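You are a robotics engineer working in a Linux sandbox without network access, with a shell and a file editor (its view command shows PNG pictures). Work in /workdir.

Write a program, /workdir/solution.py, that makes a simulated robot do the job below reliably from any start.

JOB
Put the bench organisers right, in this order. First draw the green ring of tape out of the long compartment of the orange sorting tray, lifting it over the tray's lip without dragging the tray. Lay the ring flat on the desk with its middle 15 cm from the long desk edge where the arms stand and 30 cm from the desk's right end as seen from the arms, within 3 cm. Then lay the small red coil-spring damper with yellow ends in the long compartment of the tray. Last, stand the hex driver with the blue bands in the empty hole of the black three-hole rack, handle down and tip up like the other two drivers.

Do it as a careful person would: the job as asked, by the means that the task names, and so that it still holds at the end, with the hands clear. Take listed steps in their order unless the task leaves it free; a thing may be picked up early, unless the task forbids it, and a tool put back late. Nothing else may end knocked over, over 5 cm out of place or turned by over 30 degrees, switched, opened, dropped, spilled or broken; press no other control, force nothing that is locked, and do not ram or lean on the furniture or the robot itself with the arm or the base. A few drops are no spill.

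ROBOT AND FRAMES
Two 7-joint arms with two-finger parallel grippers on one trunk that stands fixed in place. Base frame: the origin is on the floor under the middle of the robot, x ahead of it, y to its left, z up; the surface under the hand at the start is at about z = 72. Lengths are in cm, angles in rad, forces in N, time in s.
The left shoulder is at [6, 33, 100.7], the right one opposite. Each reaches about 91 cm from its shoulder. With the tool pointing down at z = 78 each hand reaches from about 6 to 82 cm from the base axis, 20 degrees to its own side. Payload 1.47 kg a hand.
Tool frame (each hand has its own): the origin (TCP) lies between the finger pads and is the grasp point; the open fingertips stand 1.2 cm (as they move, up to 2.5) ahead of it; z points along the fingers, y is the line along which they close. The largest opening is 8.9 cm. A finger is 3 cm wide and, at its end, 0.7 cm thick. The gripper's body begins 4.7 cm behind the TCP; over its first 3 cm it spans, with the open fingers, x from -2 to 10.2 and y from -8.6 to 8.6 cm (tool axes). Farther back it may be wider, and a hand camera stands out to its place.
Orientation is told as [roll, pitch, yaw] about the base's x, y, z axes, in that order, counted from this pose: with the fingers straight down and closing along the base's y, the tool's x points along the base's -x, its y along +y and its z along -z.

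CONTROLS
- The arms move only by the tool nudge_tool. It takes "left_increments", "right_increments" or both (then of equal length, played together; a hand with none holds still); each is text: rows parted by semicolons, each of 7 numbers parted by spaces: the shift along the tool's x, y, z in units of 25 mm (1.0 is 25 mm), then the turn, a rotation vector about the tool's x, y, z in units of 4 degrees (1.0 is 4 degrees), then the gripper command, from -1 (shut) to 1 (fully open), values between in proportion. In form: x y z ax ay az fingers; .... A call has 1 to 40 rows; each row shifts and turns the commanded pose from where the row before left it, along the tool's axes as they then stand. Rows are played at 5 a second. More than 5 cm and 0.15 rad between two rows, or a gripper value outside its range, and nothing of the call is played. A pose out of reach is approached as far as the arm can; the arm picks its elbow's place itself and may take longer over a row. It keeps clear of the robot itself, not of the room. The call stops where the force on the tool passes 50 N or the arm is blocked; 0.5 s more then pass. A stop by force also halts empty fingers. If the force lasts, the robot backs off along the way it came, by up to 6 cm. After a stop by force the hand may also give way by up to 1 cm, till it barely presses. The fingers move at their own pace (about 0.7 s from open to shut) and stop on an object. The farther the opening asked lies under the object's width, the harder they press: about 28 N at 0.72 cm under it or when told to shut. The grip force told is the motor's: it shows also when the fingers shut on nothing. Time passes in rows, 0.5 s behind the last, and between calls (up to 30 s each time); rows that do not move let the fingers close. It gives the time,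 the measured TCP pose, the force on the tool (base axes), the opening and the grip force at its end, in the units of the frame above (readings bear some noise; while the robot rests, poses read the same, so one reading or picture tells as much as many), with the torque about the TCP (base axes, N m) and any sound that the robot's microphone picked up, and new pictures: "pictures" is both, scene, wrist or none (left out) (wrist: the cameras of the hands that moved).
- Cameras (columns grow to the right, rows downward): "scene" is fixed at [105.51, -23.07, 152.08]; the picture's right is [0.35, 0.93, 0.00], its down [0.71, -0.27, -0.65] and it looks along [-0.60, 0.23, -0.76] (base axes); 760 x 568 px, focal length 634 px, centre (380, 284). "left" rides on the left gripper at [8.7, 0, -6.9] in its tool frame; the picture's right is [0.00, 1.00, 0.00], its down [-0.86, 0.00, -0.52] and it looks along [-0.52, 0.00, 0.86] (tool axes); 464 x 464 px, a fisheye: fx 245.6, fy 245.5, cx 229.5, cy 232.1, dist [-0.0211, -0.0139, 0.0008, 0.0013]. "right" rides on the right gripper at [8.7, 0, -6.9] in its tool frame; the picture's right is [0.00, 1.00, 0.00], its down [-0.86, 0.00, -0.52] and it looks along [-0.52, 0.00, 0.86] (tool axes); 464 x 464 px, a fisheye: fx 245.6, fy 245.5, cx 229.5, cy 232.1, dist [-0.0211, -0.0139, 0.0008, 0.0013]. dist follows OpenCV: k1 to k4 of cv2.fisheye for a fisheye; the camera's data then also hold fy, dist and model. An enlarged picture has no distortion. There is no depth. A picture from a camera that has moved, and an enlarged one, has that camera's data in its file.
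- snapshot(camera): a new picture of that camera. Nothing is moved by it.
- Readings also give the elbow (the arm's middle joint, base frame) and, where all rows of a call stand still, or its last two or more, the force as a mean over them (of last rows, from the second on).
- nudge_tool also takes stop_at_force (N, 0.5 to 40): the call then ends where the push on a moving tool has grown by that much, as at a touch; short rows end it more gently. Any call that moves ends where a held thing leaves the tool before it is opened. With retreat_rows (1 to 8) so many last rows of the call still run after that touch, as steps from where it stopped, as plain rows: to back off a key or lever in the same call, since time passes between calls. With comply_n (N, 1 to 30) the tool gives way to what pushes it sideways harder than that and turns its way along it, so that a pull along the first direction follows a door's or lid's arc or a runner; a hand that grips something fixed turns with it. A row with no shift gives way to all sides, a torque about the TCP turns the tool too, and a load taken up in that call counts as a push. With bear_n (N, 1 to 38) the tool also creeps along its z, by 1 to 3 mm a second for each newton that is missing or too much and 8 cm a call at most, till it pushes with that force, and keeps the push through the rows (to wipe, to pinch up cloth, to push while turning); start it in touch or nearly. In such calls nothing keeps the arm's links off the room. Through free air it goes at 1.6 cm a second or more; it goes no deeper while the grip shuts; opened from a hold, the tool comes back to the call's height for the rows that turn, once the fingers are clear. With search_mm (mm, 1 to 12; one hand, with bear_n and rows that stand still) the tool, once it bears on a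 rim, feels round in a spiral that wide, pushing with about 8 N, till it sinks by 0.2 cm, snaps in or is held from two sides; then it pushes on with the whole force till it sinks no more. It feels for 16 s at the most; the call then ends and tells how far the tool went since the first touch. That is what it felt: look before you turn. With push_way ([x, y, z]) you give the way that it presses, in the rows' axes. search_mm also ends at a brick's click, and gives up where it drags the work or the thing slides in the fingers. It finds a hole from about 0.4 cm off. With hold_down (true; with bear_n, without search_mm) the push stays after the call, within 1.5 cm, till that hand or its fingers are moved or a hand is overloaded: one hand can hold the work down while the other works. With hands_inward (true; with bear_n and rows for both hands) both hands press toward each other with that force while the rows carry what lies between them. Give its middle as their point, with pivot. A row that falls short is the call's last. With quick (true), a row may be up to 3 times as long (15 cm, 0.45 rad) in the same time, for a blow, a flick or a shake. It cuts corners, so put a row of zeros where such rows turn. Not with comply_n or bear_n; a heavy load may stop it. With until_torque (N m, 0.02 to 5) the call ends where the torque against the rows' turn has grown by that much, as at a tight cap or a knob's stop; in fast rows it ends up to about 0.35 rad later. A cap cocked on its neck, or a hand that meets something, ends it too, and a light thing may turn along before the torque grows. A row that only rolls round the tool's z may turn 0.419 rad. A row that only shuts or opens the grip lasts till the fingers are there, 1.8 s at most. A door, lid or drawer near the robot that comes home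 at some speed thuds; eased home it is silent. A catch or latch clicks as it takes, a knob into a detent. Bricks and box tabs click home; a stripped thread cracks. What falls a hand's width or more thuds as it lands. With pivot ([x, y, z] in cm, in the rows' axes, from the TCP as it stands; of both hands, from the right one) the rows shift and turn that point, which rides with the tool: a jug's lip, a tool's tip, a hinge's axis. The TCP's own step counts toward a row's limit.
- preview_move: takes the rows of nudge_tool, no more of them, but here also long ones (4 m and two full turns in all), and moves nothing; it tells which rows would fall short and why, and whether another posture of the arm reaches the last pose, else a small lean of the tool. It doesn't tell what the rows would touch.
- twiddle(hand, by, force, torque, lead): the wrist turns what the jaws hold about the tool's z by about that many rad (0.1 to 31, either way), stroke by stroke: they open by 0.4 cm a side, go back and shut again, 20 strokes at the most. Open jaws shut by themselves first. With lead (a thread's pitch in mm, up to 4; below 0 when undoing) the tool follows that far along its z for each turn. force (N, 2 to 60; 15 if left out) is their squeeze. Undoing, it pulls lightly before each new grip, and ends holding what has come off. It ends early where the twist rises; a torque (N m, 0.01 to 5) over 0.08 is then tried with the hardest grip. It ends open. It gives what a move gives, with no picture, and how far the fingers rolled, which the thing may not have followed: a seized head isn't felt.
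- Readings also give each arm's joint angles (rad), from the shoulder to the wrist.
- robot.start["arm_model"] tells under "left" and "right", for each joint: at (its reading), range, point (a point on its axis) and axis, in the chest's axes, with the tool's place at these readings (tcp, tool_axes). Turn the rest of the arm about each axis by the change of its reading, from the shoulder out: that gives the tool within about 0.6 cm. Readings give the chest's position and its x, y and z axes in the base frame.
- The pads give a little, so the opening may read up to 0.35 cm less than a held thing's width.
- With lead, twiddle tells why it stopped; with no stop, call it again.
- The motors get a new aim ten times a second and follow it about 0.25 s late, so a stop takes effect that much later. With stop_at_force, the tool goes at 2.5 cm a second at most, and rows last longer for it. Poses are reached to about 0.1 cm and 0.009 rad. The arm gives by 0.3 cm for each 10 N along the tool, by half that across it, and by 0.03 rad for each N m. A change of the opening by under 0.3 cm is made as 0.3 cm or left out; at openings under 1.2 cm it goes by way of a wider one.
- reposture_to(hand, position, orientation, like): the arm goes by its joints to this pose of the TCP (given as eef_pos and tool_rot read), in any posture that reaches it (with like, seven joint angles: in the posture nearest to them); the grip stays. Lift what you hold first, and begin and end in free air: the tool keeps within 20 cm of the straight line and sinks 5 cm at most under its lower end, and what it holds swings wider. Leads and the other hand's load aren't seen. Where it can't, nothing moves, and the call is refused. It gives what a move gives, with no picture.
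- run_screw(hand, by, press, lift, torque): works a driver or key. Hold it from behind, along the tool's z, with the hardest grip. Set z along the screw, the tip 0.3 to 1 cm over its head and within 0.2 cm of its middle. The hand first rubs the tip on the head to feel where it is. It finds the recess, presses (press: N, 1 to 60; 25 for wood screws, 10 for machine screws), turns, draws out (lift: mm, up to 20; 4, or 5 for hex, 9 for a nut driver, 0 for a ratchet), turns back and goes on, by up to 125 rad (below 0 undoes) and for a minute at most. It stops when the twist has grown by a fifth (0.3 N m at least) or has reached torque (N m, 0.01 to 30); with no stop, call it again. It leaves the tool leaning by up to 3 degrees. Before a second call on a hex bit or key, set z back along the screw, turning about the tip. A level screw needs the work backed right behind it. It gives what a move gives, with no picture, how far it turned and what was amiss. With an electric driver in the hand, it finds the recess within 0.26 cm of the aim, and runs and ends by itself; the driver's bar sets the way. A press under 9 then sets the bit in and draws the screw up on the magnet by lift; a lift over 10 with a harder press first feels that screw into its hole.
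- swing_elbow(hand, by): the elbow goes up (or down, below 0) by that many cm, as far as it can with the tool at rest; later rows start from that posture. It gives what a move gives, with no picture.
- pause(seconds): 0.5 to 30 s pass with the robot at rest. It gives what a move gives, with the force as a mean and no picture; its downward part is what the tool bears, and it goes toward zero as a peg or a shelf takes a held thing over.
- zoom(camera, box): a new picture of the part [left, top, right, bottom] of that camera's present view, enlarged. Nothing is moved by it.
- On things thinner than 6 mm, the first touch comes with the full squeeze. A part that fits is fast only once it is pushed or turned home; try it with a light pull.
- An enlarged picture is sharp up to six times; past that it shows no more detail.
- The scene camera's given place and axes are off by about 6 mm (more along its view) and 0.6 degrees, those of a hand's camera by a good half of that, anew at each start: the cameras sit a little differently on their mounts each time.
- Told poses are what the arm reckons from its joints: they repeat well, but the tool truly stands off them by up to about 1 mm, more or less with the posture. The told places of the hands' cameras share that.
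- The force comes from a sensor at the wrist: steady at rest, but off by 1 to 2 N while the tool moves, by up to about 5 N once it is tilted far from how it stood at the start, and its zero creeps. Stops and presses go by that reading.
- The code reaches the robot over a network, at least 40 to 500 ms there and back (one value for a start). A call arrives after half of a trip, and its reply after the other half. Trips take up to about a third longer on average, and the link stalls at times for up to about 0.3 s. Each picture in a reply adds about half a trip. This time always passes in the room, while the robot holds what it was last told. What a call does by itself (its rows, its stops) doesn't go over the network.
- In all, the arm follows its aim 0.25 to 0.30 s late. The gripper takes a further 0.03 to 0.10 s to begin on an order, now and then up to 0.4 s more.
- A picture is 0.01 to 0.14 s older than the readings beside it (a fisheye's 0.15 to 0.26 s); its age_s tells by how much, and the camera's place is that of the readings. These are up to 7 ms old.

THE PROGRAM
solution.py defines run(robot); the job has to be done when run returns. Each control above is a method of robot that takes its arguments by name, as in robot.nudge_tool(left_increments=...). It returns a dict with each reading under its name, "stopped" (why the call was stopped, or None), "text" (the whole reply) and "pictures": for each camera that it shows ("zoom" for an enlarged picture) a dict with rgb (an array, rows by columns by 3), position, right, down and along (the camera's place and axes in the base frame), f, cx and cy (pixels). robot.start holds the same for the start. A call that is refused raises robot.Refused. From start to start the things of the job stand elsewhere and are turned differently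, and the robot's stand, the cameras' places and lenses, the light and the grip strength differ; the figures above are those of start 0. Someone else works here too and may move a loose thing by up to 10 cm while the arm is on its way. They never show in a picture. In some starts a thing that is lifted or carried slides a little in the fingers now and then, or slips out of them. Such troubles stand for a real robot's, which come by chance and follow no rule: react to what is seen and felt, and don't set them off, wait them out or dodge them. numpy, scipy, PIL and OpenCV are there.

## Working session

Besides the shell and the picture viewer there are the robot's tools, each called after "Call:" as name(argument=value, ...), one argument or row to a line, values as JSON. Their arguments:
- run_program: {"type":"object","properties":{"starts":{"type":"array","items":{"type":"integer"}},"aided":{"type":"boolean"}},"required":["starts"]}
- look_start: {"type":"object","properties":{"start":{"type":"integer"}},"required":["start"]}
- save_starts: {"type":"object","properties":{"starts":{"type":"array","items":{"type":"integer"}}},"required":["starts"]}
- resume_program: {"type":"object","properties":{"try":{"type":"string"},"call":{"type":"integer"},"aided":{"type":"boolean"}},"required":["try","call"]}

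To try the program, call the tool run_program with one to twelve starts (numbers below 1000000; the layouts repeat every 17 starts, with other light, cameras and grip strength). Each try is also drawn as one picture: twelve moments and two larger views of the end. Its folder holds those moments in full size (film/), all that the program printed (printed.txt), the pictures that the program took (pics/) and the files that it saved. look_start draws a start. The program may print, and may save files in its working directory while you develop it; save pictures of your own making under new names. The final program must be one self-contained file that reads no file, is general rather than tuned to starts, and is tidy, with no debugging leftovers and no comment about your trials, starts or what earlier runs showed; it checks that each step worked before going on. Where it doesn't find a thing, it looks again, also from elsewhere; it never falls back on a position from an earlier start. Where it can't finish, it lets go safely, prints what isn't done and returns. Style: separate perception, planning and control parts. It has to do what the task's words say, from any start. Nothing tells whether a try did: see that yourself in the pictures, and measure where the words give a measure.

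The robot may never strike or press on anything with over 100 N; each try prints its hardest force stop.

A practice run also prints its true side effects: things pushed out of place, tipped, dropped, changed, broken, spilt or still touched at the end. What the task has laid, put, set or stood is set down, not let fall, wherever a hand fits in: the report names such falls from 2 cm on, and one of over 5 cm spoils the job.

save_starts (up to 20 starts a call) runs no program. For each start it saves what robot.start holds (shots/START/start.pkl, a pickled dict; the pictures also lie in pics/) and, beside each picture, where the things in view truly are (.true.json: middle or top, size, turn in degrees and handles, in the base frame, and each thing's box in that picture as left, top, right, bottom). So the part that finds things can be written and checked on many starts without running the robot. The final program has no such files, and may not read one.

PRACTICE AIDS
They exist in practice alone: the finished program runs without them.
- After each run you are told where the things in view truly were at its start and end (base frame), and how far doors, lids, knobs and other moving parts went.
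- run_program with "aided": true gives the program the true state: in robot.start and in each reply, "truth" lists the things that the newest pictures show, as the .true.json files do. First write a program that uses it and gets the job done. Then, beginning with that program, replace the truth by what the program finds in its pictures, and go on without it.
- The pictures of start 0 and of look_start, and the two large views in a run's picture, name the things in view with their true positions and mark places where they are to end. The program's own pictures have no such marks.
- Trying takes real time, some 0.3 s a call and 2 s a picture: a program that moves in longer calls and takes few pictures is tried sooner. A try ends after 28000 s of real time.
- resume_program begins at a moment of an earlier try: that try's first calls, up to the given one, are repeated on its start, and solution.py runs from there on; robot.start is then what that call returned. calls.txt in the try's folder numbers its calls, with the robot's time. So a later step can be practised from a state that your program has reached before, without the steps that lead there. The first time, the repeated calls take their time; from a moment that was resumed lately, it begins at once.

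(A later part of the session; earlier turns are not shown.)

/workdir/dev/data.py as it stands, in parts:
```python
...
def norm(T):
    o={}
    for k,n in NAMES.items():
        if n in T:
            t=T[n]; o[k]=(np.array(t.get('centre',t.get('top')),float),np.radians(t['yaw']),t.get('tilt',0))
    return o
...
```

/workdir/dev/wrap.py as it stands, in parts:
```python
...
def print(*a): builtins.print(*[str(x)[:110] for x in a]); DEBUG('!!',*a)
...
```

```bash
cd /workdir && python3 - <<'P'
import numpy as np
d={70:((43.7,10),(37.5,-9.6)),71:((43.7,15),(38.3,-5.3)),72:((38.7,10),(32.7,-9.5)),73:((43.7,15),(37.9,-4.2)),74:((38.7,10),(32.8,-10.0)),75:((38.7,15),(33.2,-4.4)),76:((38.7,10),(32.2,-9.6)),77:((38.7,10),(32.8,-9.5)),94:((38.7,10),(33.3,-9.5)),95:((38.7,0),(32.9,-20.0)),96:((43.7,15),(37.3,-5.4)),97:((38.7,15),(32.8,-4.6))}
for k,(b,t) in d.items(): print(k, round(float(np.linalg.norm(np.add(b,(-5.7,-20))-t)),2))
P
cp solution.py solution_v6.py; for s in 71 73 95; do echo == $s; cat runs/034_start$s/printed.txt; grep -n "left the tool" runs/034_start$s/calls.txt; done; sed -n 1,200p runs/034_start73/calls.txt | cut -c1-140 | sed -n 20,158p
```

```text
70 0.64
71 0.42
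72 0.58
73 0.81
74 0.2
75 0.63
76 0.89
77 0.54
94 0.58
95 0.1
96 0.81
97 0.45
== 71
Setback: stopped in row 12 (right hand): the held thing left the tool
Setback: the blue-banded driver is not where it was seen
All three steps are done.
== 73
Setback: stopped in row 4 (right hand): the held thing left the tool
Setback: stopped in row 8 (left hand): the held thing left the tool
All three steps are done.
== 95
Setback: the blue-banded driver is not where it was seen
Setback: stopped in row 4 (right hand): the held thing left the tool
Setback: the blue-banded driver is not where it was seen
All three steps are done.
20 38.9 s nudge_tool
21 41.1 s nudge_tool
22 41.3 s snapshot
23 43.9 s nudge_tool
24 46.3 s reposture_to
25 47.8 s reposture_to
26 50.5 s reposture_to
27 50.7 s snapshot
28 55.4 s reposture_to
29 57.1 s reposture_to
30 59.1 s nudge_tool
31 59.3 s snapshot
32 61.1 s nudge_tool
33 61.3 s snapshot
34 62.5 s nudge_tool
35 65.8 s nudge_tool
36 67.2 s nudge_tool
37 68.7 s nudge_tool
38 71.0 s nudge_tool
39 71.3 s snapshot
40 72.7 s nudge_tool
41 77.1 s nudge_tool
42 78.3 s nudge_tool
43 80.4 s nudge_tool
44 80.6 s snapshot
45 82.8 s reposture_to
46 85.3 s reposture_to
47 85.5 s snapshot
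48 86.5 s zoom
49 88.9 s reposture_to
50 90.8 s reposture_to
51 93.5 s reposture_to
52 95.3 s reposture_to
53 95.5 s snapshot
54 96.4 s zoom
55 98.7 s nudge_tool
56 103.9 s reposture_to
57 105.7 s reposture_to
58 108.6 s reposture_to
59 110.3 s reposture_to
60 112.5 s reposture_to
61 114.4 s reposture_to
62 116.2 s reposture_to
63 118.0 s reposture_to
64 120.0 s nudge_tool
65 120.1 s snapshot
66 121.9 s nudge_tool
67 122.1 s snapshot
68 123.3 s nudge_tool
69 126.5 s nudge_tool
70 127.8 s nudge_tool
71 128.0 s snapshot
72 128.3 s zoom
73 130.0 s nudge_tool
74 131.7 s nudge_tool
75 133.0 s nudge_tool
76 135.5 s nudge_tool
77 136.9 s nudge_tool
78 139.0 s nudge_tool
79 140.5 s nudge_tool
80 142.8 s reposture_to
81 144.8 s reposture_to
82 146.9 s reposture_to
83 147.1 s snapshot
84 153.7 s reposture_to
85 156.7 s reposture_to
86 158.3 s reposture_to
87 161.0 s reposture_to
88 163.1 s nudge_tool
89 163.3 s snapshot
90 165.7 s nudge_tool
91 165.8 s snapshot
92 168.3 s nudge_tool
93 168.5 s snapshot
94 170.2 s nudge_tool
95 173.5 s nudge_tool
96 174.7 s nudge_tool
97 174.8 s snapshot
98 175.3 s zoom
99 177.0 s nudge_tool
100 178.5 s nudge_tool
101 179.6 s reposture_to
102 182.0 s nudge_tool
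103 183.2 s nudge_tool
104 184.3 s nudge_tool
105 186.4 s nudge_tool
106 187.8 s nudge_tool
107 189.6 s nudge_tool
108 191.9 s reposture_to
109 193.7 s reposture_to
110 196.3 s reposture_to
111 199.0 s reposture_to
112 199.2 s snapshot
113 205.7 s reposture_to
114 208.0 s reposture_to
115 210.8 s reposture_to
116 212.9 s reposture_to
117 214.8 s nudge_tool
118 215.0 s snapshot
119 217.3 s nudge_tool
120 217.5 s snapshot
121 219.1 s nudge_tool
122 222.4 s nudge_tool
123 223.7 s nudge_tool
124 223.9 s snapshot
125 224.2 s zoom
126 225.9 s nudge_tool
127 231.6 s nudge_tool
128 231.8 s snapshot
129 232.1 s snapshot
130 232.4 s zoom
131 235.1 s nudge_tool
132 235.3 s snapshot
133 235.6 s zoom
134 237.8 s nudge_tool
135 239.9 s nudge_tool
136 241.0 s nudge_tool
137 241.2 s snapshot
138 241.5 s zoom
139 243.9 s nudge_tool
140 249.2 s nudge_tool
141 250.3 s nudge_tool
142 252.2 s nudge_tool
143 252.4 s zoom
144 253.9 s nudge_tool
145 256.8 s nudge_tool
146 259.8 s reposture_to
147 261.8 s reposture_to
148 263.6 s reposture_to
149 266.6 s reposture_to
150 266.8 s snapshot
151 270.1 s reposture_to
152 272.0 s reposture_to
153 272.2 s snapshot
154 274.8 s reposture_to
155 275.0 s snapshot
156 276.9 s nudge_tool
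157 278.6 s nudge_tool
158 281.1 s reposture_to
```

View /workdir/runs/034_start73/film.png

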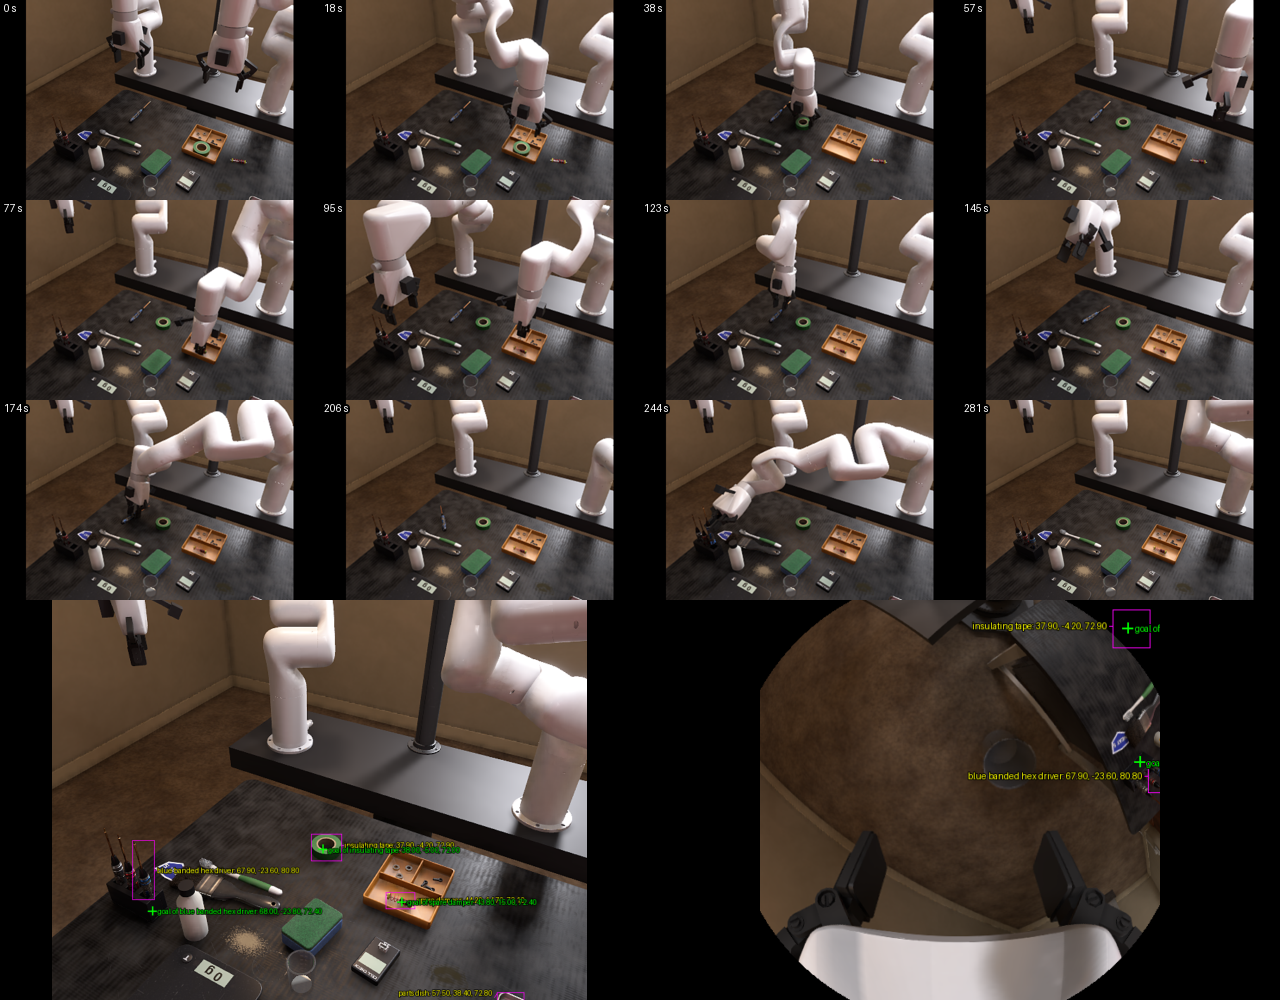

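Call:
run_program(
  starts=[98,99,100,101,102,103],
)

```text
start 98: the program ran to its end; ended at 233 s after 149 calls; force stops 0; side effects: none; picture: runs/035_start98/film.png
truly, at the start (base frame, cm): insulating tape middle [38.7, 5.0, 73.3], turned -90.0 degrees; desk front top [32.0, 33.0, 72.0], turned -90.0 degrees; spare damper middle [23.5, 21.6, 72.7], turned 67.0 degrees; sorting tray top [38.7, 5.0, 72.4], turned -90.0 degrees; blue banded hex driver middle [30.4, -27.0, 72.8], turned -90.0 degrees; left rack hole top [63.0, -33.8, 72.4], turned -90.0 degrees; bottle cap middle [62.5, -24.0, 82.7], turned -90.0 degrees; red banded hex driver middle [63.0, -37.0, 80.8], turned -90.0 degrees; silver banded hex driver middle [63.0, -40.2, 80.8], turned -90.0 degrees; driver rack middle [63.0, -37.0, 74.5], turned -90.0 degrees; shock oil bottle middle [62.5, -24.0, 77.6], turned -90.0 degrees; dusting brush middle [53.0, -25.0, 72.8], turned -82.0 degrees; cleaning toothbrush middle [48.5, -25.0, 72.8], turned -87.0 degrees; cell checker middle [53.0, 6.0, 73.2], turned -98.0 degrees; charger start button middle [64.2, 13.1, 76.2], slid to -0.0 (shut 0.0, open 0.2); charger mode dial middle [64.2, 16.4, 77.0], turned to 35.0 degrees (shut -35.0, open 35.0)
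truly, at the end (base frame, cm): insulating tape middle [32.9, -14.5, 72.9], turned -90.0 degrees; desk front top [32.0, 33.0, 72.0], turned -90.0 degrees; spare damper middle [38.8, 4.9, 73.1], turned 90.0 degrees; sorting tray top [38.7, 5.0, 72.4], turned -90.0 degrees; blue banded hex driver middle [63.1, -33.7, 80.8], turned 76.0 degrees; left rack hole top [63.0, -33.8, 72.4], turned -90.0 degrees; large sealing ring middle [53.6, 61.3, 72.9], turned -90.0 degrees; motor mount middle [55.0, 68.1, 73.2], turned -110.0 degrees; socket spanner middle [57.1, 64.7, 73.2], turned -125.0 degrees; foam tape pad middle [55.5, 72.9, 73.2], turned -118.0 degrees; bag zip strip middle [61.1, 53.5, 72.5], turned -90.0 degrees; silver banded hex driver middle [63.0, -40.2, 80.8], turned -90.0 degrees; pinion gear middle [61.5, 65.0, 73.2], turned -90.0 degrees; red banded hex driver middle [63.0, -37.0, 80.8], turned -90.0 degrees; spares bag film middle [61.0, 71.2, 73.8], its own corners [[50.2, 88.5, 73.0], [50.2, 53.9, 72.5], [71.9, 53.9, 72.5], [71.9, 88.5, 73.0]], 93% lying open; wheel nut middle [51.6, 29.3, 72.7], turned -90.0 degrees
truly, parts that move: charger start button slides from 0 (shut) to 2 (open) mm: -0 at the start, -0 to -0 on the way, -0 at the end; charger mode dial turns from -35 (shut) to 35 (open) degrees: 35 at the start, 35 to 35 on the way, 35 at the end; kitchen scale tare button slides from 0 (shut) to 2 (open) mm: -0 at the start, -0 to -0 on the way, -0 at the end
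All three steps are done.

start 99: the program ran to its end; ended at 223 s after 160 calls; force stops 0; side effects: none; picture: runs/035_start99/film.png
truly, at the start (base frame, cm): insulating tape middle [69.8, 15.1, 73.3], turned -135.0 degrees; desk front top [84.8, 39.6, 72.0], turned -135.0 degrees; spare damper middle [74.4, 43.2, 72.7], turned -59.0 degrees; sorting tray top [69.8, 15.1, 72.4], turned -135.0 degrees; blue banded hex driver middle [41.3, -1.7, 72.8], turned -135.0 degrees; left rack hole top [59.5, -29.5, 72.4], turned -135.0 degrees; bottle cap middle [66.1, -22.3, 82.7], turned -135.0 degrees; cleaning toothbrush middle [55.5, -13.1, 72.8], turned -132.0 degrees; dusting brush middle [58.7, -16.3, 72.8], turned -127.0 degrees; red banded hex driver middle [57.3, -31.8, 80.8], turned -135.0 degrees; silver banded hex driver middle [55.0, -34.1, 80.8], turned -135.0 degrees; shock oil bottle middle [66.1, -22.3, 77.6], turned -135.0 degrees; driver rack middle [57.3, -31.8, 74.5], turned -135.0 degrees; ball bearing middle [61.3, 17.5, 72.6], turned -135.0 degrees; ball bearing middle [62.2, 19.8, 72.6], turned -135.0 degrees; ball bearing middle [63.8, 17.1, 72.6], turned -135.0 degrees
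truly, at the end (base frame, cm): insulating tape middle [51.1, 4.0, 72.9], turned -135.0 degrees; spare damper middle [70.1, 14.9, 73.1], turned -135.0 degrees; sorting tray top [69.8, 15.1, 72.4], turned -135.0 degrees; blue banded hex driver middle [41.3, -1.7, 72.8], turned -135.0 degrees; left rack hole top [59.5, -29.5, 72.4], turned -135.0 degrees; silver banded hex driver middle [55.0, -34.1, 80.8], turned -135.0 degrees; red banded hex driver middle [57.3, -31.8, 80.8], turned -135.0 degrees
truly, parts that move: kitchen scale tare button slides from 0 (shut) to 2 (open) mm: -0 at the start, -0 to -0 on the way, -0 at the end
Setback: the rack's empty hole is not where it was seen
Setback: the rack's empty hole is not where it was seen
Setback: the rack's empty hole is not where it was seen
Setback: the rack's empty hole is not where it was seen
Setback: the rack's empty hole is not where it was seen
Setback: the rack's empty hole is not where it was seen
Setback: the rack's empty hole is not where it was seen
Setback: the rack's empty hole is not where it was seen
Setback: the rack's empty hole is not where it was seen
Setback: the rack's empty hole is not where it was seen
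Setback: the rack's empty hole is not where it was seen
Setback: the rack's empty hole is not where it was seen
Not done: stand the driver in the rack

start 100: the program ran to its end; ended at 174 s after 112 calls; force stops 0; side effects: none; picture: runs/035_start100/film.png
truly, at the start (base frame, cm): insulating tape middle [38.7, 15.0, 73.3], turned -90.0 degrees; desk front top [32.0, 43.0, 72.0], turned -90.0 degrees; spare damper middle [38.7, 29.7, 72.7], turned 169.0 degrees; sorting tray top [38.7, 15.0, 72.4], turned -90.0 degrees; blue banded hex driver middle [30.4, -17.0, 72.8], turned -90.0 degrees; left rack hole top [63.0, -23.8, 72.4], turned -90.0 degrees; bottle cap middle [62.5, -14.0, 82.7], turned -90.0 degrees; red banded hex driver middle [63.0, -27.0, 80.8], turned -90.0 degrees; shock oil bottle middle [62.5, -14.0, 77.6], turned -90.0 degrees; silver banded hex driver middle [63.0, -30.2, 80.8], turned -90.0 degrees; driver rack middle [63.0, -27.0, 74.5], turned -90.0 degrees; kitchen scale tare button middle [68.4, -10.5, 73.9], slid to -0.0 (shut 0.0, open 0.2); dusting brush middle [53.0, -15.0, 72.8], turned -82.0 degrees; cleaning toothbrush middle [48.5, -15.0, 72.8], turned -87.0 degrees; sorting tray middle [35.0, 15.0, 73.1], turned -90.0 degrees; cell checker middle [53.0, 16.0, 73.2], turned -98.0 degrees
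truly, at the end (base frame, cm): insulating tape middle [32.7, -4.3, 72.9], turned -90.0 degrees; desk front top [32.0, 43.0, 72.0], turned -90.0 degrees; spare damper middle [38.7, 15.0, 73.1], turned 90.0 degrees; sorting tray top [38.7, 15.0, 72.4], turned -90.0 degrees; blue banded hex driver middle [63.1, -23.8, 80.8], turned 89.0 degrees; left rack hole top [63.0, -23.8, 72.4], turned -90.0 degrees; wheel nut middle [51.6, 39.3, 72.7], turned -90.0 degrees; wheel nut middle [51.6, 37.6, 72.7], turned -70.0 degrees; wheel nut middle [53.4, 39.3, 72.7], turned -50.0 degrees; parts dish middle [52.5, 38.4, 72.8], turned -90.0 degrees; large sealing ring middle [53.6, 71.3, 72.9], turned -90.0 degrees; wheel nut middle [53.4, 37.6, 72.7], turned -30.0 degrees; bag zip strip middle [61.1, 63.5, 72.5], turned -90.0 degrees; socket spanner middle [57.1, 74.7, 73.2], turned -125.0 degrees; motor mount middle [55.0, 78.1, 73.2], turned -110.0 degrees
truly, parts that move: kitchen scale tare button slides from 0 (shut) to 2 (open) mm: -0 at the start, -0 to -0 on the way, -0 at the end; charger mode dial turns from -35 (shut) to 35 (open) degrees: 35 at the start, 35 to 35 on the way, 35 at the end; charger start button slides from 0 (shut) to 2 (open) mm: -0 at the start, -0 to -0 on the way, -0 at the end
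All three steps are done.

start 101: the program ran to its end; ended at 188 s after 112 calls; force stops 0; side effects: none; picture: runs/035_start101/film.png
truly, at the start (base frame, cm): insulating tape middle [38.7, 10.0, 73.3], turned -90.0 degrees; desk front top [32.0, 38.0, 72.0], turned -90.0 degrees; spare damper middle [37.6, 52.3, 72.7], turned -162.0 degrees; sorting tray top [38.7, 10.0, 72.4], turned -90.0 degrees; blue banded hex driver middle [30.4, -22.0, 72.8], turned -90.0 degrees; left rack hole top [63.0, -28.8, 72.4], turned -90.0 degrees; bottle cap middle [62.5, -19.0, 82.7], turned -90.0 degrees; cell checker middle [53.0, 11.0, 73.2], turned -98.0 degrees; sorting tray middle [35.0, 10.0, 73.1], turned -90.0 degrees; rod end middle [33.1, 13.5, 72.6], turned -100.0 degrees; rod end middle [32.5, 12.1, 72.6], turned -15.0 degrees; cleaning toothbrush middle [48.5, -20.0, 72.8], turned -87.0 degrees; rod end middle [30.2, 14.0, 72.6], turned -70.0 degrees; ball bearing middle [33.0, 7.2, 72.6], turned -90.0 degrees; dusting brush middle [53.0, -20.0, 72.8], turned -82.0 degrees; charger mode dial middle [64.2, 21.4, 77.0], turned to 35.0 degrees (shut -35.0, open 35.0)
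truly, at the end (base frame, cm): insulating tape middle [32.8, -10.4, 72.9], turned -90.0 degrees; desk front top [32.0, 38.0, 72.0], turned -90.0 degrees; spare damper middle [38.6, 9.8, 73.1], turned -90.0 degrees; sorting tray top [38.7, 10.0, 72.4], turned -90.0 degrees; blue banded hex driver middle [62.8, -28.9, 80.8], turned 73.0 degrees; left rack hole top [62.9, -28.8, 72.4], turned -89.0 degrees; large sealing ring middle [53.6, 66.3, 72.9], turned -90.0 degrees; socket spanner middle [57.1, 69.7, 73.2], turned -125.0 degrees; motor mount middle [55.0, 73.1, 73.2], turned -110.0 degrees; bag zip strip middle [61.1, 58.5, 72.5], turned -90.0 degrees; wheel nut middle [53.4, 34.3, 72.7], turned -50.0 degrees; parts dish middle [52.5, 33.4, 72.8], turned -90.0 degrees; wheel nut middle [53.4, 32.6, 72.7], turned -30.0 degrees; foam tape pad middle [55.5, 77.9, 73.2], turned -118.0 degrees
truly, parts that move: charger mode dial turns from -35 (shut) to 35 (open) degrees: 35 at the start, 35 to 35 on the way, 35 at the end; charger start button slides from 0 (shut) to 2 (open) mm: -0 at the start, -0 to -0 on the way, -0 at the end; kitchen scale tare button slides from 0 (shut) to 2 (open) mm: -0 at the start, -0 to -0 on the way, -0 at the end
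All three steps are done.

start 102: the program ran to its end; ended at 168 s after 101 calls; force stops 0; side effects: none; picture: runs/035_start102/film.png
truly, at the start (base frame, cm): insulating tape middle [43.7, 5.0, 73.3], turned -90.0 degrees; desk front top [37.0, 33.0, 72.0], turned -90.0 degrees; spare damper middle [49.5, 36.5, 72.7], turned -115.0 degrees; sorting tray top [43.7, 5.0, 72.4], turned -90.0 degrees; blue banded hex driver middle [35.4, -27.0, 72.8], turned -90.0 degrees; left rack hole top [68.0, -33.8, 72.4], turned -90.0 degrees; charger mode dial middle [69.2, 16.4, 77.0], turned to 35.0 degrees (shut -35.0, open 35.0); charger start button middle [69.2, 13.1, 76.2], slid to -0.0 (shut 0.0, open 0.2); battery charger middle [72.0, 18.0, 74.6], turned -90.0 degrees; balance board middle [63.5, 22.5, 72.8], turned -90.0 degrees; cell checker middle [58.0, 6.0, 73.2], turned -98.0 degrees; balance board lead middle [66.4, 26.3, 72.4]; wheel nut middle [58.4, 27.6, 72.7], turned -30.0 degrees; wheel nut middle [56.6, 27.6, 72.7], turned -70.0 degrees; parts dish middle [57.5, 28.4, 72.8], turned -90.0 degrees; wheel nut middle [58.4, 29.3, 72.7], turned -50.0 degrees
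truly, at the end (base frame, cm): insulating tape middle [37.5, -14.1, 72.9], turned -90.0 degrees; desk front top [37.0, 33.0, 72.0], turned -90.0 degrees; spare damper middle [43.3, 4.6, 73.1], turned -90.0 degrees; sorting tray top [43.7, 5.0, 72.4], turned -90.0 degrees; blue banded hex driver middle [67.9, -33.9, 80.8], turned 86.0 degrees; left rack hole top [68.0, -33.8, 72.4], turned -90.0 degrees; large sealing ring middle [58.6, 61.3, 72.9], turned -90.0 degrees; motor mount middle [60.0, 68.1, 73.2], turned -110.0 degrees; socket spanner middle [62.1, 64.7, 73.2], turned -125.0 degrees
truly, parts that move: charger mode dial turns from -35 (shut) to 35 (open) degrees: 35 at the start, 35 to 35 on the way, 35 at the end; charger start button slides from 0 (shut) to 2 (open) mm: -0 at the start, -0 to -0 on the way, -0 at the end; kitchen scale tare button slides from 0 (shut) to 2 (open) mm: -0 at the start, -0 to -0 on the way, -0 at the end
All three steps are done.

start 103: the program ran to its end; ended at 198 s after 128 calls; force stops 0; side effects: none; picture: runs/035_start103/film.png
truly, at the start (base frame, cm): insulating tape middle [43.7, 10.0, 73.3], turned -90.0 degrees; desk front top [37.0, 38.0, 72.0], turned -90.0 degrees; spare damper middle [25.4, 7.7, 72.7], turned -61.0 degrees; sorting tray top [43.7, 10.0, 72.4], turned -90.0 degrees; blue banded hex driver middle [35.4, -22.0, 72.8], turned -90.0 degrees; left rack hole top [68.0, -28.8, 72.4], turned -90.0 degrees; cell checker middle [58.0, 11.0, 73.2], turned -98.0 degrees; charger start button middle [69.2, 18.1, 76.2], slid to -0.0 (shut 0.0, open 0.2); charger mode dial middle [69.2, 21.4, 77.0], turned to 35.0 degrees (shut -35.0, open 35.0); sorting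 tray middle [40.0, 10.0, 73.1], turned -90.0 degrees; rod end middle [38.1, 13.5, 72.6], turned -100.0 degrees; sponge middle [58.0, -1.0, 73.6]; rod end middle [37.5, 12.1, 72.6], turned -15.0 degrees; ball bearing middle [38.0, 7.2, 72.6], turned -90.0 degrees; measuring cup middle [67.5, 2.5, 75.0], turned -90.0 degrees; rod end middle [35.2, 14.0, 72.6], turned -70.0 degrees
truly, at the end (base frame, cm): insulating tape middle [37.6, -9.5, 72.9], turned -90.0 degrees; desk front top [37.0, 38.0, 72.0], turned -90.0 degrees; spare damper middle [43.6, 10.0, 73.1], turned -90.0 degrees; sorting tray top [43.7, 10.0, 72.4], turned -90.0 degrees; blue banded hex driver middle [67.9, -28.8, 80.8], turned 74.0 degrees; left rack hole top [68.0, -28.8, 72.4], turned -90.0 degrees; large sealing ring middle [58.6, 66.3, 72.9], turned -90.0 degrees
truly, parts that move: charger start button slides from 0 (shut) to 2 (open) mm: -0 at the start, -0 to -0 on the way, -0 at the end; charger mode dial turns from -35 (shut) to 35 (open) degrees: 35 at the start, 35 to 35 on the way, 35 at the end; kitchen scale tare button slides from 0 (shut) to 2 (open) mm: -0 at the start, -0 to -0 on the way, -0 at the end
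Setback: the blue-banded driver is not where it was seen
All three steps are done.
```

```bash
cd /workdir && sed -n 420,1000p solution.py
```

```text
    in_view = np.all((pixels > 3) & (pixels + 4 < view.camera.size), axis=-1)
    clear = cv2.erode((in_view & (view.sample("dark", area) < 3.0)).astype(np.uint8), np.ones((3, 3))) > 0
    warmth = cv2.GaussianBlur(view.sample("warm", area), (0, 0), 1.0)
    floor = ramp(warmth - np.percentile(warmth[in_view & (steepness > 0.8)], 30), 0.0, 0.35)
    slope = np.stack(np.gradient(floor), axis=-1) * step
    border = clear & (np.linalg.norm(slope, axis=-1) > 0.05 * step)
    return area[border][:, :2], slope[border], steepness[border]


def longest_edge(borders, outward, least):
    """The best straight border that faces outward, at an offset over the least.

    Returns its offset, its length, and the length of the steeply seen part, by which the offset is measured.
    """
    points, slopes, steepness = borders
    normal = heading(outward)[:2]
    weight, offset = slopes @ normal, points @ normal
    weight *= np.abs(weight) > 0.85 * np.linalg.norm(slopes, axis=1)
    bins = np.arange(least, least + 110.0, 0.2)
    lengths, steep = (np.convolve(np.histogram(offset, bins, weights=weights)[0], np.hanning(13), "same")
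                      for weights in (weight.clip(0.0), weight * ramp(steepness, 0.65, 0.85)))
    best = np.argmax(steep * (np.abs(bins[:-1] - bins[np.argmax(lengths)]) < 3.0))
    return bins[best] + 0.1, lengths.max(), steep[best]


def find_desk(views, on_desk):
    """The desk that holds a point, from its long edge on the robot's side and its right end; None if unclear."""
    borders = [np.concatenate(part) for part in zip(*map(floor_borders, views))]
    best, best_length = None, 0.0
    for yaw in np.radians(np.arange(-70.0, 70.0, 0.5)):
        back, right = heading(yaw + np.pi), heading(yaw - np.pi / 2)
        edge, edge_length, edge_steep = longest_edge(borders, yaw + np.pi, on_desk @ back + 4.0)
        end, end_length, end_steep = longest_edge(borders, yaw - np.pi / 2, on_desk @ right + 4.0)
        if edge < 0 and 2 * edge_length + end_length > best_length:
            best_length = 2 * edge_length + end_length
            sure = min(edge_steep, end_steep) > 4.5
            best = Desk(at_height(edge * back + end * right, DESK_Z), yaw) if sure else None
    return best


def driver_profile(views, seats):
    """The colours along the held driver, as read at each seat and scaled for correlation.

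    A seat is the x and z of the driver's middle and the angle of its axis, in the tool's frame.
    The views, one of the shaft and one of the handle, are in that frame too.
    """
    x, z, angle = np.reshape(seats, (-1, 3)).T[..., None]

    def stretch(view, layer, middle, half, across, radius):
        along, side, _ = lattice(middle + np.arange(-half, half, 0.05), across).reshape(-1, 3).T
        out = np.sqrt(np.clip(radius ** 2 - side ** 2, 0.0, None))
        points = np.stack([x + along * np.cos(angle) + out * np.sin(angle), side + 0 * x,
                           z + along * np.sin(angle) - out * np.cos(angle)], axis=-1)
        return view.sample(layer, points).reshape(len(x), -1, len(across))

    def shaft(middle, half):
        copper = stretch(views[0], "copper", middle, half, np.linspace(-1.1, 1.1, 23), 0.0)
        ridge = np.clip(copper[..., 3:-3] - np.maximum(copper[..., :-6], copper[..., 6:]), 0.0, None)
        return np.minimum(ridge[np.arange(len(x)), :, ridge.sum(axis=1).argmax(axis=1)], 0.25)

    def bands(middle, half):
        return stretch(views[1], "blue", middle, half, np.linspace(-0.4, 0.4, 9), DRIVER_RADIUS).mean(axis=2)

    parts = [shaft(DRIVER_LENGTH / 2, 0.8), shaft(DRIVER_SHAFT, 1.0),
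             bands(DRIVER_TOP_BAND - 0.3, 1.4), bands(DRIVER_END_BANDS, 1.5)]
    parts = [part - part.mean(axis=1, keepdims=True) for part in parts]
    return np.hstack([part / (np.linalg.norm(part, axis=1, keepdims=True) + 1e-3) for part in parts]) / 2


def follow_seat(profile, views, seat):
    """The seat near this one at which the views show the driver's known profile, and how well (1 at best)."""
    def score(seats):
        return driver_profile(views, seats) @ profile - 0.02 * (seats[:, 1] - seat[1]) ** 2

    starts = seat + np.array([[x, z, turn] for x in np.arange(-2.1, 2.2, 0.3) for z in (-0.3, 0.0, 0.3)
                              for turn in np.arange(-0.3, 0.31, 0.03)])
    climbs = [climb(score, start, np.array([0.1, 0.1, 0.012]), 7) for start in starts[np.argsort(-score(starts))[:4]]]
    return max(climbs, key=itemgetter(1))


# ======================================================================================
# Planning: arm postures
# ======================================================================================

TRAVEL_Z = 97.0          # height of the TCP for moves across the desk
CLUTTER_Z = 91.0         # nothing on the desk is taller
MAST = np.outer(np.arange(72.0, 150.0, 6.0), UP)[None]     # the pole between the shoulders
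HAND_POINTS = np.array([[0, 0, -2], [0, 5.5, -6], [0, -5.5, -6], [8, 0, -8], [-3.5, 0, -10], [0, 0, -16], [0, 0, -24]])
BEAM = 120               # postures kept at each step of a search


def _turns(axes, angles):
    """Rotation matrices about unit axes (n, 3) by angles (n,)."""
    return Rotation.from_rotvec(axes * angles[:, None]).as_matrix()


def _beads(start, end, count):
    return start[:, None] + (end - start)[:, None] * np.linspace(0, 1, count)[None, :, None]


def least_gap(a, b):
    """Least distance between two sets of points, for each posture."""
    return np.linalg.norm(a[:, :, None] - b[:, None], axis=-1).min(axis=(1, 2))


class Kinematics:
    """One arm's model. Every method works on many postures (n, 7) at once."""

    def __init__(self, model, chest_position, chest_axes):
        chest = np.array(chest_axes, float).T
        self.zero = np.array(model["at"], float)
        self.low, self.high = np.array(model["range"], float).T
        self.points = np.array(model["point"]) @ chest.T + chest_position
        self.axes = np.array(model["axis"]) @ chest.T
        self.axes /= np.linalg.norm(self.axes, axis=1, keepdims=True)
        self.tcp = chest @ model["tcp"] + chest_position
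        self.tool = chest @ np.array(model["tool_axes"], float).T
        self.shoulder = self.points[0]
        self.base = (self.shoulder - np.outer([-6, 0, 6, 12, 18, 24], UP))[None]      # what never moves
        self.shunned = []       # postures in which the arm got stuck

    def forward(self, q):
        """The TCP, the tool's axes, and each joint's point and axis."""
        turn, shift = np.tile(np.eye(3), (len(q), 1, 1)), np.zeros((len(q), 3))
        points, axes = [], []
        for k in range(7):
            points.append(turn @ self.points[k] + shift)
            axes.append(turn @ self.axes[k])
            joint = _turns(axes[k], q[:, k] - self.zero[k])
            turn = joint @ turn
            shift = np.einsum("nij,nj->ni", joint, shift - points[k]) + points[k]
        return turn @ self.tcp + shift, turn @ self.tool, np.stack(points, 1), np.stack(axes, 1)

    @staticmethod
    def _jacobian(tcp, points, axes):
        return np.concatenate([np.cross(axes, tcp[:, None] - points) / 100, axes], 2).transpose(0, 2, 1)

    def close_in(self, q, pose, rounds):
        """Least joint motion toward the pose, which is how the arm follows its rows."""
        goal_axes = pose.axes
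        for _ in range(rounds):
            tcp, tool, points, axes = self.forward(q)
            error = np.c_[(pose.pos - tcp) / 100,
                          Rotation.from_matrix(goal_axes @ tool.transpose(0, 2, 1)).as_rotvec()]
            jac = self._jacobian(tcp, points, axes)
            gram = jac @ jac.transpose(0, 2, 1) + 1e-5 * np.eye(6)
            step = np.einsum("nij,ni->nj", jac, np.linalg.solve(gram, error[..., None])[..., 0])
            q = q + step / np.maximum(1.0, np.abs(step).max(axis=1, keepdims=True) / 0.5)
        return q, np.linalg.norm(error, axis=1)

    def postures(self, pose, count=400):
        """A spread of postures that put the tool at the pose."""
        seeds = np.random.default_rng(0).uniform(self.low, self.high, (count, 7))
        q, error = self.close_in(seeds, pose, 25)
        q = wrap(q)
        return q[(error < 1e-3) & np.all((q > self.low) & (q < self.high), axis=1)]

    def _body(self, tcp, tool, points, axes):
        """Points on the shoulder with its column and the upper arm, on the forearm, and on the wrist and hand."""
        column = points[:, :1] - np.outer([6, 12, 18, 24], UP)
        shoulder = _beads(points[:, 0] - 4 * axes[:, 1], points[:, 0] + 7 * axes[:, 1], 2)
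        inner = np.concatenate([column, shoulder, _beads(points[:, 0], points[:, 2], 6)], 1)
        hand = tcp[:, None] + np.einsum("nij,kj->nki", tool, HAND_POINTS)
        wrist = _beads(points[:, 4], points[:, 4] - 6 * axes[:, 5], 2)
        return inner, _beads(points[:, 3], points[:, 4], 6), np.concatenate([wrist, hand], 1)

    def outline(self, joints):
        return np.concatenate(self._body(*self.forward(joints[None])), 1)

    def strain(self, q, other):
        """How awkward each posture is: 0 is easy, and from 1 on it is not to be used."""
        tcp, tool, points, axes = self.forward(q)
        inner, forearm, outer = self._body(tcp, tool, points, axes)
        moving = np.concatenate([forearm, outer], 1)
        room = np.minimum(q - self.low, self.high - q)
        ease = np.linalg.svd(self._jacobian(tcp, points, axes), compute_uv=False)[:, -1]
        margins = [(np.delete(room, 3, axis=1).min(axis=1), 0.1, 0.7),      # value, least, easy
                   (room[:, 3], 0.1, 0.35),
                   (ease, 0.025, 0.08),
                   (points[:, 3, 2] - DESK_Z, 24.0, 36.0),
                   (points[:, 4, 2] - DESK_Z, 8.0, 14.0),
                   (least_gap(outer, inner), 13.5, 19.0),
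                   (least_gap(moving, MAST), 11.0, 16.0),
                   (least_gap(moving, other), 16.0, 24.0)]
        return np.max([np.clip((easy - value) / (easy - least), 0, None) for value, least, easy in margins], axis=0)

    def risk(self, q):
        """How many of the shunned postures each posture lies near."""
        return sum(np.abs(q - bad).max(axis=1) < 1.0 for bad in self.shunned)

    def elbow_swung(self, q, pose, amount):
        """The postures after the joints have moved by this much with the tool at rest."""
        tcp, _, points, axes = self.forward(q)
        idle = np.linalg.svd(self._jacobian(tcp, points, axes))[2][:, -1]
        return self.close_in(q + amount * idle, pose, 3)

    def swing_cost(self, start, ends, other):
        """What straight moves of the joints cost: infinite unless they keep high and clear of the robot."""
        count = 16
        tcp, *links = self.forward(_beads(np.tile(start, (len(ends), 1)), ends, count).reshape(-1, 7))
        inner, forearm, outer = self._body(tcp, *links)
        moving = np.concatenate([forearm, outer], 1)
        margins = np.array([moving[..., 2].min(axis=1) - CLUTTER_Z - 6.0, least_gap(outer, inner) - 13.0,
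                            least_gap(moving, other) - 16.0, least_gap(moving, MAST) - 12.0])
        least = np.minimum(margins[:, :1] - 0.5, 0.0)       # an arm that starts too near may still leave
        clear = np.all(margins > least, axis=0).reshape(-1, count).all(axis=1)
        way = np.linalg.norm(np.diff(tcp.reshape(-1, count, 3), axis=1), axis=2)
        detour = way.sum(axis=1) - np.linalg.norm(tcp[count - 1] - tcp[0])
        return np.where(clear, 0.05 * np.linalg.norm(ends - start, axis=1) + 0.005 * detour, np.inf)


@dataclass(eq=False)
class Plan:
    """Steps of (pose, posture): with a posture the arm goes by its joints, without one by rows."""
    steps: list
    cost: float

    def up_to(self, goal):
        return self.steps[:1 + next(k for k, (pose, _) in enumerate(self.steps) if pose is goal)]


def plan_route(model, joints, other, start, legs, swing_first):
    """Beam search for easy postures along a route; None if there are none.

    Each leg is (pose, free). On a free leg the arm may swing its elbow; on the others it only follows rows.
    With swing_first the arm first goes to the start by its joints, else it is there already.
    """
    q, cost, trail = joints[None], np.zeros(1), []
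    if swing_first:
        q = model.postures(start)
        if not len(q):
            return None
        strain = model.strain(q, other)
        cost = np.where(strain < 1, model.swing_cost(joints, q, other) + strain ** 3 + model.risk(q), np.inf)
        q, cost = q[cost < np.inf], cost[cost < np.inf]
        if not len(q):
            return None
        trail.append((start, q, np.zeros(len(q), int), np.ones(len(q), bool)))
    allowed = max(1.0, model.strain(q, other).min() + 0.05)
    for goal, free in legs:
        for pose in start.steps_to(goal, 5.0, 0.25):
            moved, error = model.close_in(q, pose, 4)
            options = [(moved, error)]
            if free:
                options += [model.elbow_swung(moved, pose, amount) for amount in (-0.35, 0.35)]
            parent = np.tile(np.arange(len(q)), len(options))
            by_joints = np.arange(len(parent)) >= len(q)
            moved, error = (np.concatenate(part) for part in zip(*options))
            strain = model.strain(moved, other)
            whirl = np.abs(moved - q[parent]).max(axis=1)
            total = cost[parent] + 0.3 * strain ** 3 + 0.1 * whirl ** 2 + 0.04 * by_joints + model.risk(moved)
            order = np.argsort(total)
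            order = order[((strain < allowed) & (error < 2e-3) & (whirl < 0.8))[order]]
            if not len(order):
                return None
            unlike = np.unique(np.round(moved[order] / 0.2), axis=0, return_index=True)[1]
            keep = order[np.sort(unlike)[:BEAM]]
            q, cost = moved[keep], total[keep]
            trail.append((pose, q, parent[keep], by_joints[keep]))
        start = goal
    steps, k = [], int(np.argmin(cost))
    for pose, postures, parent, by_joints in reversed(trail):
        steps.append((pose, postures[k] if by_joints[k] else None))
        k = parent[k]
    return Plan(steps[::-1], float(cost.min()))


def high_above(model, pose):
    """The pose at travel height, shifted where that would be too near the shoulder or too far from it."""
    way = pose.pos - model.shoulder
    reach = float(np.clip(np.hypot(way[0], way[1]), 33.0, 62.0))
    return replace(pose, pos=at_height(model.shoulder + reach * heading(bearing(way)), TRAVEL_Z))


# ======================================================================================
# Planning: grips and routes
# ======================================================================================

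CARRY_Z = 78.2           # of the TCP: what hangs in the fingers clears the tray's lip
CLEAR_Z = 84.0           # of the TCP: the hand is clear of what it worked on, and sees round it
DRIVER_NECK = -1.2       # where it is held for standing it: from its middle toward its tip
DRIVER_HANDLE = (-3.0, -5.2, -0.8, -7.7, 0.8)       # places to take it by for laying it elsewhere
BACK_OUT = 5.5           # from the driver, once it stands


@dataclass(frozen=True)
class Grip:
    """Openings of the fingers for a thing: to come down over it, to squeeze it, as it is held, to let it go."""
    approach: float
    squeeze: float
    width: float
    release: float


ACROSS_TAPE = Grip(8.0, 5.0, 2 * TAPE_RADIUS, 8.0)
BY_TAPE_WALL = Grip(2.9, 0.0, 1.75, 2.9)
DAMPER_GRIP = Grip(3.6, 0.0, 2 * DAMPER_RADIUS, 2.4)
DRIVER_GRIP = Grip(3.8, 0.0, 2 * DRIVER_RADIUS, 2.2)


def lifted(grasp):
    return grasp.at(max(CARRY_Z, grasp.pos[2] + 3.0))


class Route:
    """A way to grasp a thing and take it somewhere."""

    def __init__(self, grasp, grip, onward, penalty):
        self.grasp, self.grip, self.penalty = grasp, grip, penalty
        self.hover, self.last = grasp.at(CLEAR_Z), onward[-1][0]
        self.legs = [(self.hover, True), (grasp, False), (lifted(grasp), False), *onward]


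def fingertips(pose, opening):
    """The middles of the two fingers' ends."""
    side = (opening + FINGER_THICKNESS) / 2
    return pose.pos + lattice([0.0], [-side, side], finger_reach(opening))[0] @ pose.axes.T


def snagging(route, obstacles):
    """A penalty for fingers that would come down on obstacles or close on them; each is a set of points."""
    middle = fingertips(route.grasp, route.grip.approach).mean(axis=0)
    axes = np.column_stack([heading(route.grasp.yaw), heading(route.grasp.yaw + np.pi / 2)])
    extent = [FINGER_HALF_WIDTH, route.grip.approach / 2 + FINGER_THICKNESS]
    gaps = np.array([(np.abs((points - middle) @ axes) - extent).max(axis=-1).min() for points in obstacles])
    return 7.0 * np.clip(0.45 - gaps, 0.0, None).sum()


def walls_of(tray):
    """Points along each of the tray's outer walls and dividers."""
    length, width = (TRAY_LENGTH - TRAY_WALL) / 2, (TRAY_WIDTH - TRAY_WALL) / 2
    lines = [((x, -width), (x, width)) for x in (-length, 0.0, length)]
    lines += [((-length, y), (length if y else 0.0, y)) for y in (-width, 0.0, width)]
    axes = np.array([heading(tray.yaw), heading(tray.yaw + np.pi / 2)])
    return [tray.pos + np.linspace(start, end, 40) @ axes for start, end in lines]


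def re_aimed(pose, before, after):
    """The pose, carried along with a thing from one place to another."""
    turn = after.yaw - before.yaw
    return replace(pose, pos=after.pos + Rotation.from_rotvec(turn * UP).apply(pose.pos - before.pos),
                   yaw=pose.yaw + turn)


def laying_legs(grasp, end):
    """Half of the way without turning, to get into the open; then on, down, and up again."""
    halfway, z = grasp.moved((end.pos - grasp.pos) / 2), lifted(grasp).pos[2]
    return [(halfway.at(z), True), (end.at(z), True), (end, False), (end.at(CLEAR_Z), False)]


def laying_route(grasp, grip, thing, place, penalty):
    return Route(grasp, grip, laying_legs(grasp, re_aimed(grasp, thing, place)), penalty)


def bay_of(tray):
    """The middle of the floor of the tray's long compartment."""
    return at_height(tray.pos + BAY_OFFSET * heading(tray.yaw), DESK_Z + TRAY_FLOOR)


def in_bay(point, tray, margin):
    way = point - bay_of(tray)
    return (abs(way @ heading(tray.yaw)) < BAY_WIDTH / 2 - margin
            and abs(way @ heading(tray.yaw + np.pi / 2)) < BAY_LENGTH / 2 - margin)


def tape_place(tape, goal):
    return replace(tape, pos=at_height(goal, TAPE.z - TRAY_FLOOR))


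def tape_routes(tape, tray, goal):
    """Ways to take the ring from any side: right across it or, where that lacks room, by its wall.

    The core is too narrow for a finger's whole end, so for the wall the hand leans and dips only a corner into it.
    """
    ways = [(ACROSS_TAPE, 0.0, [0.0, 0.0], 1.35, 0.0)]      # grip, lean, the ring's middle in the hand, depth, penalty
    ways += [(BY_TAPE_WALL, np.pi / 4, [-FINGER_HALF_WIDTH, aside], 1.15, 2.5) for aside in (2.25, -2.25)]
    routes = []
    for grip, lean, middle, depth, penalty in ways:
        for yaw in tray.yaw + np.arange(8) * np.pi / 4:
            pose = Pose(tape.pos - depth * UP, yaw, lean)
            grasp = pose.moved(-pose.axes @ [*middle, finger_reach(grip.width)])
            routes.append(laying_route(grasp, grip, tape, tape_place(tape, goal), penalty))
    return routes


def pinch(pose, grip):
    """The pose at a rod's axis, drawn back along its fingers until their tips just clear what the rod lies on."""
    x, y, z = pose.axes[2]
    lowest = FINGER_HALF_WIDTH * abs(x) + (grip.approach / 2 + 0.4) * abs(y) - finger_reach(grip.width) * z
    return pose.moved(pose.axes[:, 2] * (lowest + 0.1 - grip.width / 2) / z)


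def rod_grasps(rod, stations, grip, shoulder):
    """(grasp, penalty) at stations along a lying rod, the first preferred, with the hand upright or leaning.

    A lean along the rod keeps a fair grip. One across it, away from the shoulder, leaves less of the rod in the pads.
    """
    outward = bearing(rod.pos - shoulder)
    leans = [(way, pitch, -np.copysign(across, np.sin(outward - way)), penalty)
             for along, across, penalty in ((0.0, 0.0, 0.0), (0.25, 0.0, 0.6), (0.35, 0.08, 1.3), (0.4, 0.17, 2.4))
             for way in (rod.yaw, rod.yaw + np.pi) for pitch in sorted({along, -along})]
    return [(pinch(Pose(rod.pos + station * heading(rod.yaw), *angles), grip),
             penalty + 1.2 * np.sqrt(abs(station - stations[0]))) for station in stations for *angles, penalty in leans]


def damper_place(damper, tray):
    """Along the middle of the compartment, whichever way round is nearer."""
    return replace(damper, pos=bay_of(tray) + DAMPER_RADIUS * UP,
                   yaw=damper.yaw + wrap(tray.yaw + np.pi / 2 - damper.yaw, np.pi))


def damper_routes(damper, tray, shoulder):
    return [laying_route(grasp, DAMPER_GRIP, damper, damper_place(damper, tray), penalty)
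            for grasp, penalty in rod_grasps(damper, (0.0, DAMPER_END, -DAMPER_END), DAMPER_GRIP, shoulder)]


def crowding(grasp, hole):
    """A penalty for a hand that comes near the row of tall things in which the rack stands."""
    row = hole.pos + np.outer(np.arange(-12.0, 8.0), heading(hole.yaw))
    hand = grasp.pos + HAND_POINTS @ grasp.axes.T
    return max(0.0, 6.5 - least_gap(hand[None, :, :2], row[None, :, :2])[0])


def handy_place(driver, first_seen, shoulder):
    """The free spot where the driver was first seen, shifted along its own line if that is close to the shoulder."""
    outward = np.sign((first_seen.pos - shoulder) @ heading(first_seen.yaw)) * heading(first_seen.yaw)
    shift = np.clip(31.0 - flat_distance(first_seen.pos, shoulder), 0.0, 5.0) * outward
    return replace(driver, pos=first_seen.pos + shift, yaw=driver.yaw + wrap(first_seen.yaw - driver.yaw))


def relaying_routes(driver, place, hole, shoulder):
    """Ways to take the driver by its handle and lay it elsewhere."""
    return [laying_route(grasp, DRIVER_GRIP, driver, place, penalty + crowding(grasp, hole))
            for grasp, penalty in rod_grasps(driver, DRIVER_HANDLE, DRIVER_GRIP, shoulder)]


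def driver_seat(grasp, driver):
    """Where a driver that lies on the desk sits in the fingers."""
    middle = grasp.axes.T @ (driver.pos - grasp.pos)
    return np.array([middle[0], middle[2], grasp.pitch])


def driver_end(seat, hole, yaw):
    """The pose that holds the driver upright on the hole's floor."""
    upright = Pose(at_height(hole.pos, DESK_Z + RACK_FLOOR + DRIVER_LENGTH / 2), yaw, np.pi / 2 + seat[2])
    return upright.moved(-upright.axes @ [seat[0], 0.0, seat[1]])


def standing_legs(end):
    """To a pose in front of the rack, over the hole, down into it, and back out."""
    over = end.moved((RACK_HEIGHT + 1.2) * UP)
    return [(over.moved(5.5 * heading(end.yaw)), True), (over, True), (end, False),
            (end.moved(-BACK_OUT * end.axes[:, 2]), False)]


def standing_routes(driver, hole, shoulder):
    """The hand leans toward the tip as it grasps, so that it stays clear of the desk once the driver is upright.

    It comes to the rack from the side that faces the shoulder, turning either way round. It comes a little askew,
    from the side away from the neighbouring driver, which the thick part of a finger would otherwise rub.
    """
    grasp = pinch(Pose(driver.pos + DRIVER_NECK * heading(driver.yaw), driver.yaw + np.pi, -0.26), DRIVER_GRIP)
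    facing = bearing(shoulder - hole.pos)
    facing += wrap(hole.yaw + np.pi / 2 - facing, np.pi)
    routes = []
    for skew in np.sign(wrap(facing - hole.yaw)) * np.array([0.05, 0.28]):
        turn = wrap(facing + skew - grasp.yaw)
        for yaw in (grasp.yaw + turn, grasp.yaw + turn - np.copysign(2 * np.pi, turn)):
            end = driver_end(driver_seat(grasp, driver), hole, yaw)
            routes.append(Route(grasp, DRIVER_GRIP, standing_legs(end), 0.6 * abs(skew) + crowding(grasp, hole)))
    return routes


# ======================================================================================
# Control
# ======================================================================================

class Setback(Exception):
    """A step did not go as planned; it may be tried again."""


class Station:
    """The robot, its newest readings and its two arms."""

    def __init__(self, robot):
        self.robot = robot
        self.readings = dict(robot.start)
        self.arms = {side: Arm(self, side) for side in ("left", "right")}

    def call(self, control, **arguments):
        try:
            reply = getattr(self.robot, control)(**arguments)
        except self.robot.Refused as refusal:
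            raise Setback(f"{control} was refused: {refusal}") from refusal
        self.readings.update(reply)
        return reply

    def arm_near(self, point):
        return min(self.arms.values(), key=lambda arm: flat_distance(arm.model.shoulder, point))

    def rank(self, routes_for, obstacles):
        """(cost, arm, route) of the routes that an arm could follow with the other out of its way, cheapest first."""
        for arm in self.arms.values():
            arm.rise()
        options = [(route.penalty + snagging(route, obstacles), arm, route)
                   for arm in self.arms.values() for route in routes_for(arm.model.shoulder)]
        ranked = []
        for penalty, arm, route in sorted(options, key=itemgetter(0)):
            if ranked and penalty > ranked[0][0]:
                break
            plan = plan_route(arm.model, arm.joints, arm.other.model.base, high_above(arm.model, route.grasp),
                              route.legs, True)
            if plan:
                ranked = sorted([*ranked, (plan.cost + penalty, arm, route)], key=itemgetter(0))
        return ranked


class Arm:
    def __init__(self, station, side):
        start = station.robot.start
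        self.station, self.side = station, side
        self.model = Kinematics(start["arm_model"][side], np.array(start["chest position"]), start["chest axes"])
        self.aimed_yaw = 0.0
        self.aimed_opening = FULL_OPENING
        camera = Camera.of(start["pictures"][side])
        self.mount = replace(camera, position=(camera.position - self.pose.pos) @ self.axes,
                             axes=self.axes.T @ camera.axes)

    # ---- readings

    def _read(self, name):
        return np.array(self.station.readings[f"{self.side}_{name}"], float)

    @property
    def other(self):
        return self.station.arms["left" if self.side == "right" else "right"]

    @property
    def joints(self):
        return self._read("joint angles")

    @property
    def opening(self):
        return float(self._read("width"))

    @property
    def axes(self):
        return Rotation.from_euler("xyz", self._read("tool_rot")).as_matrix() @ FINGERS_DOWN

    @property
    def pose(self):
        axes = self.axes
        yaw = self.aimed_yaw + wrap(bearing(axes[:, 1]) - np.pi / 2 - self.aimed_yaw)
        return Pose(self._read("eef_pos"), yaw, np.arctan2(axes[2, 0], -axes[2, 2]), np.arcsin(axes[2, 1]))

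    @property
    def camera(self):
        return replace(self.mount, position=self.pose.pos + self.axes @ self.mount.position,
                       axes=self.axes @ self.mount.axes)

    @property
    def outline(self):
        return self.model.outline(self.joints)

    def holds(self, grip):
        return self.aimed_opening <= grip.squeeze and abs(self.opening - grip.width) < 0.5

    # ---- moves

    def _send(self, rows, **options):
        """Play rows of (shift, turn) in the tool's axes; returns why the arm was stopped, or None."""
        fingers = 2 * self.aimed_opening / FULL_OPENING - 1
        text = ";".join(" ".join(f"{value:.5f}" for value in (*(shift / 2.5), *(np.degrees(turn) / 4), fingers))
                        for shift, turn in rows)
        return self.station.call("nudge_tool", **{f"{self.side}_increments": text}, **options)["stopped"]

    def _play(self, steps, **options):
        pos, axes, rows = self.pose.pos, self.axes, []
        for step in steps:
            rows.append((axes.T @ (step.pos - pos), Rotation.from_matrix(axes.T @ step.axes).as_rotvec()))
            pos, axes = step.pos, step.axes
```

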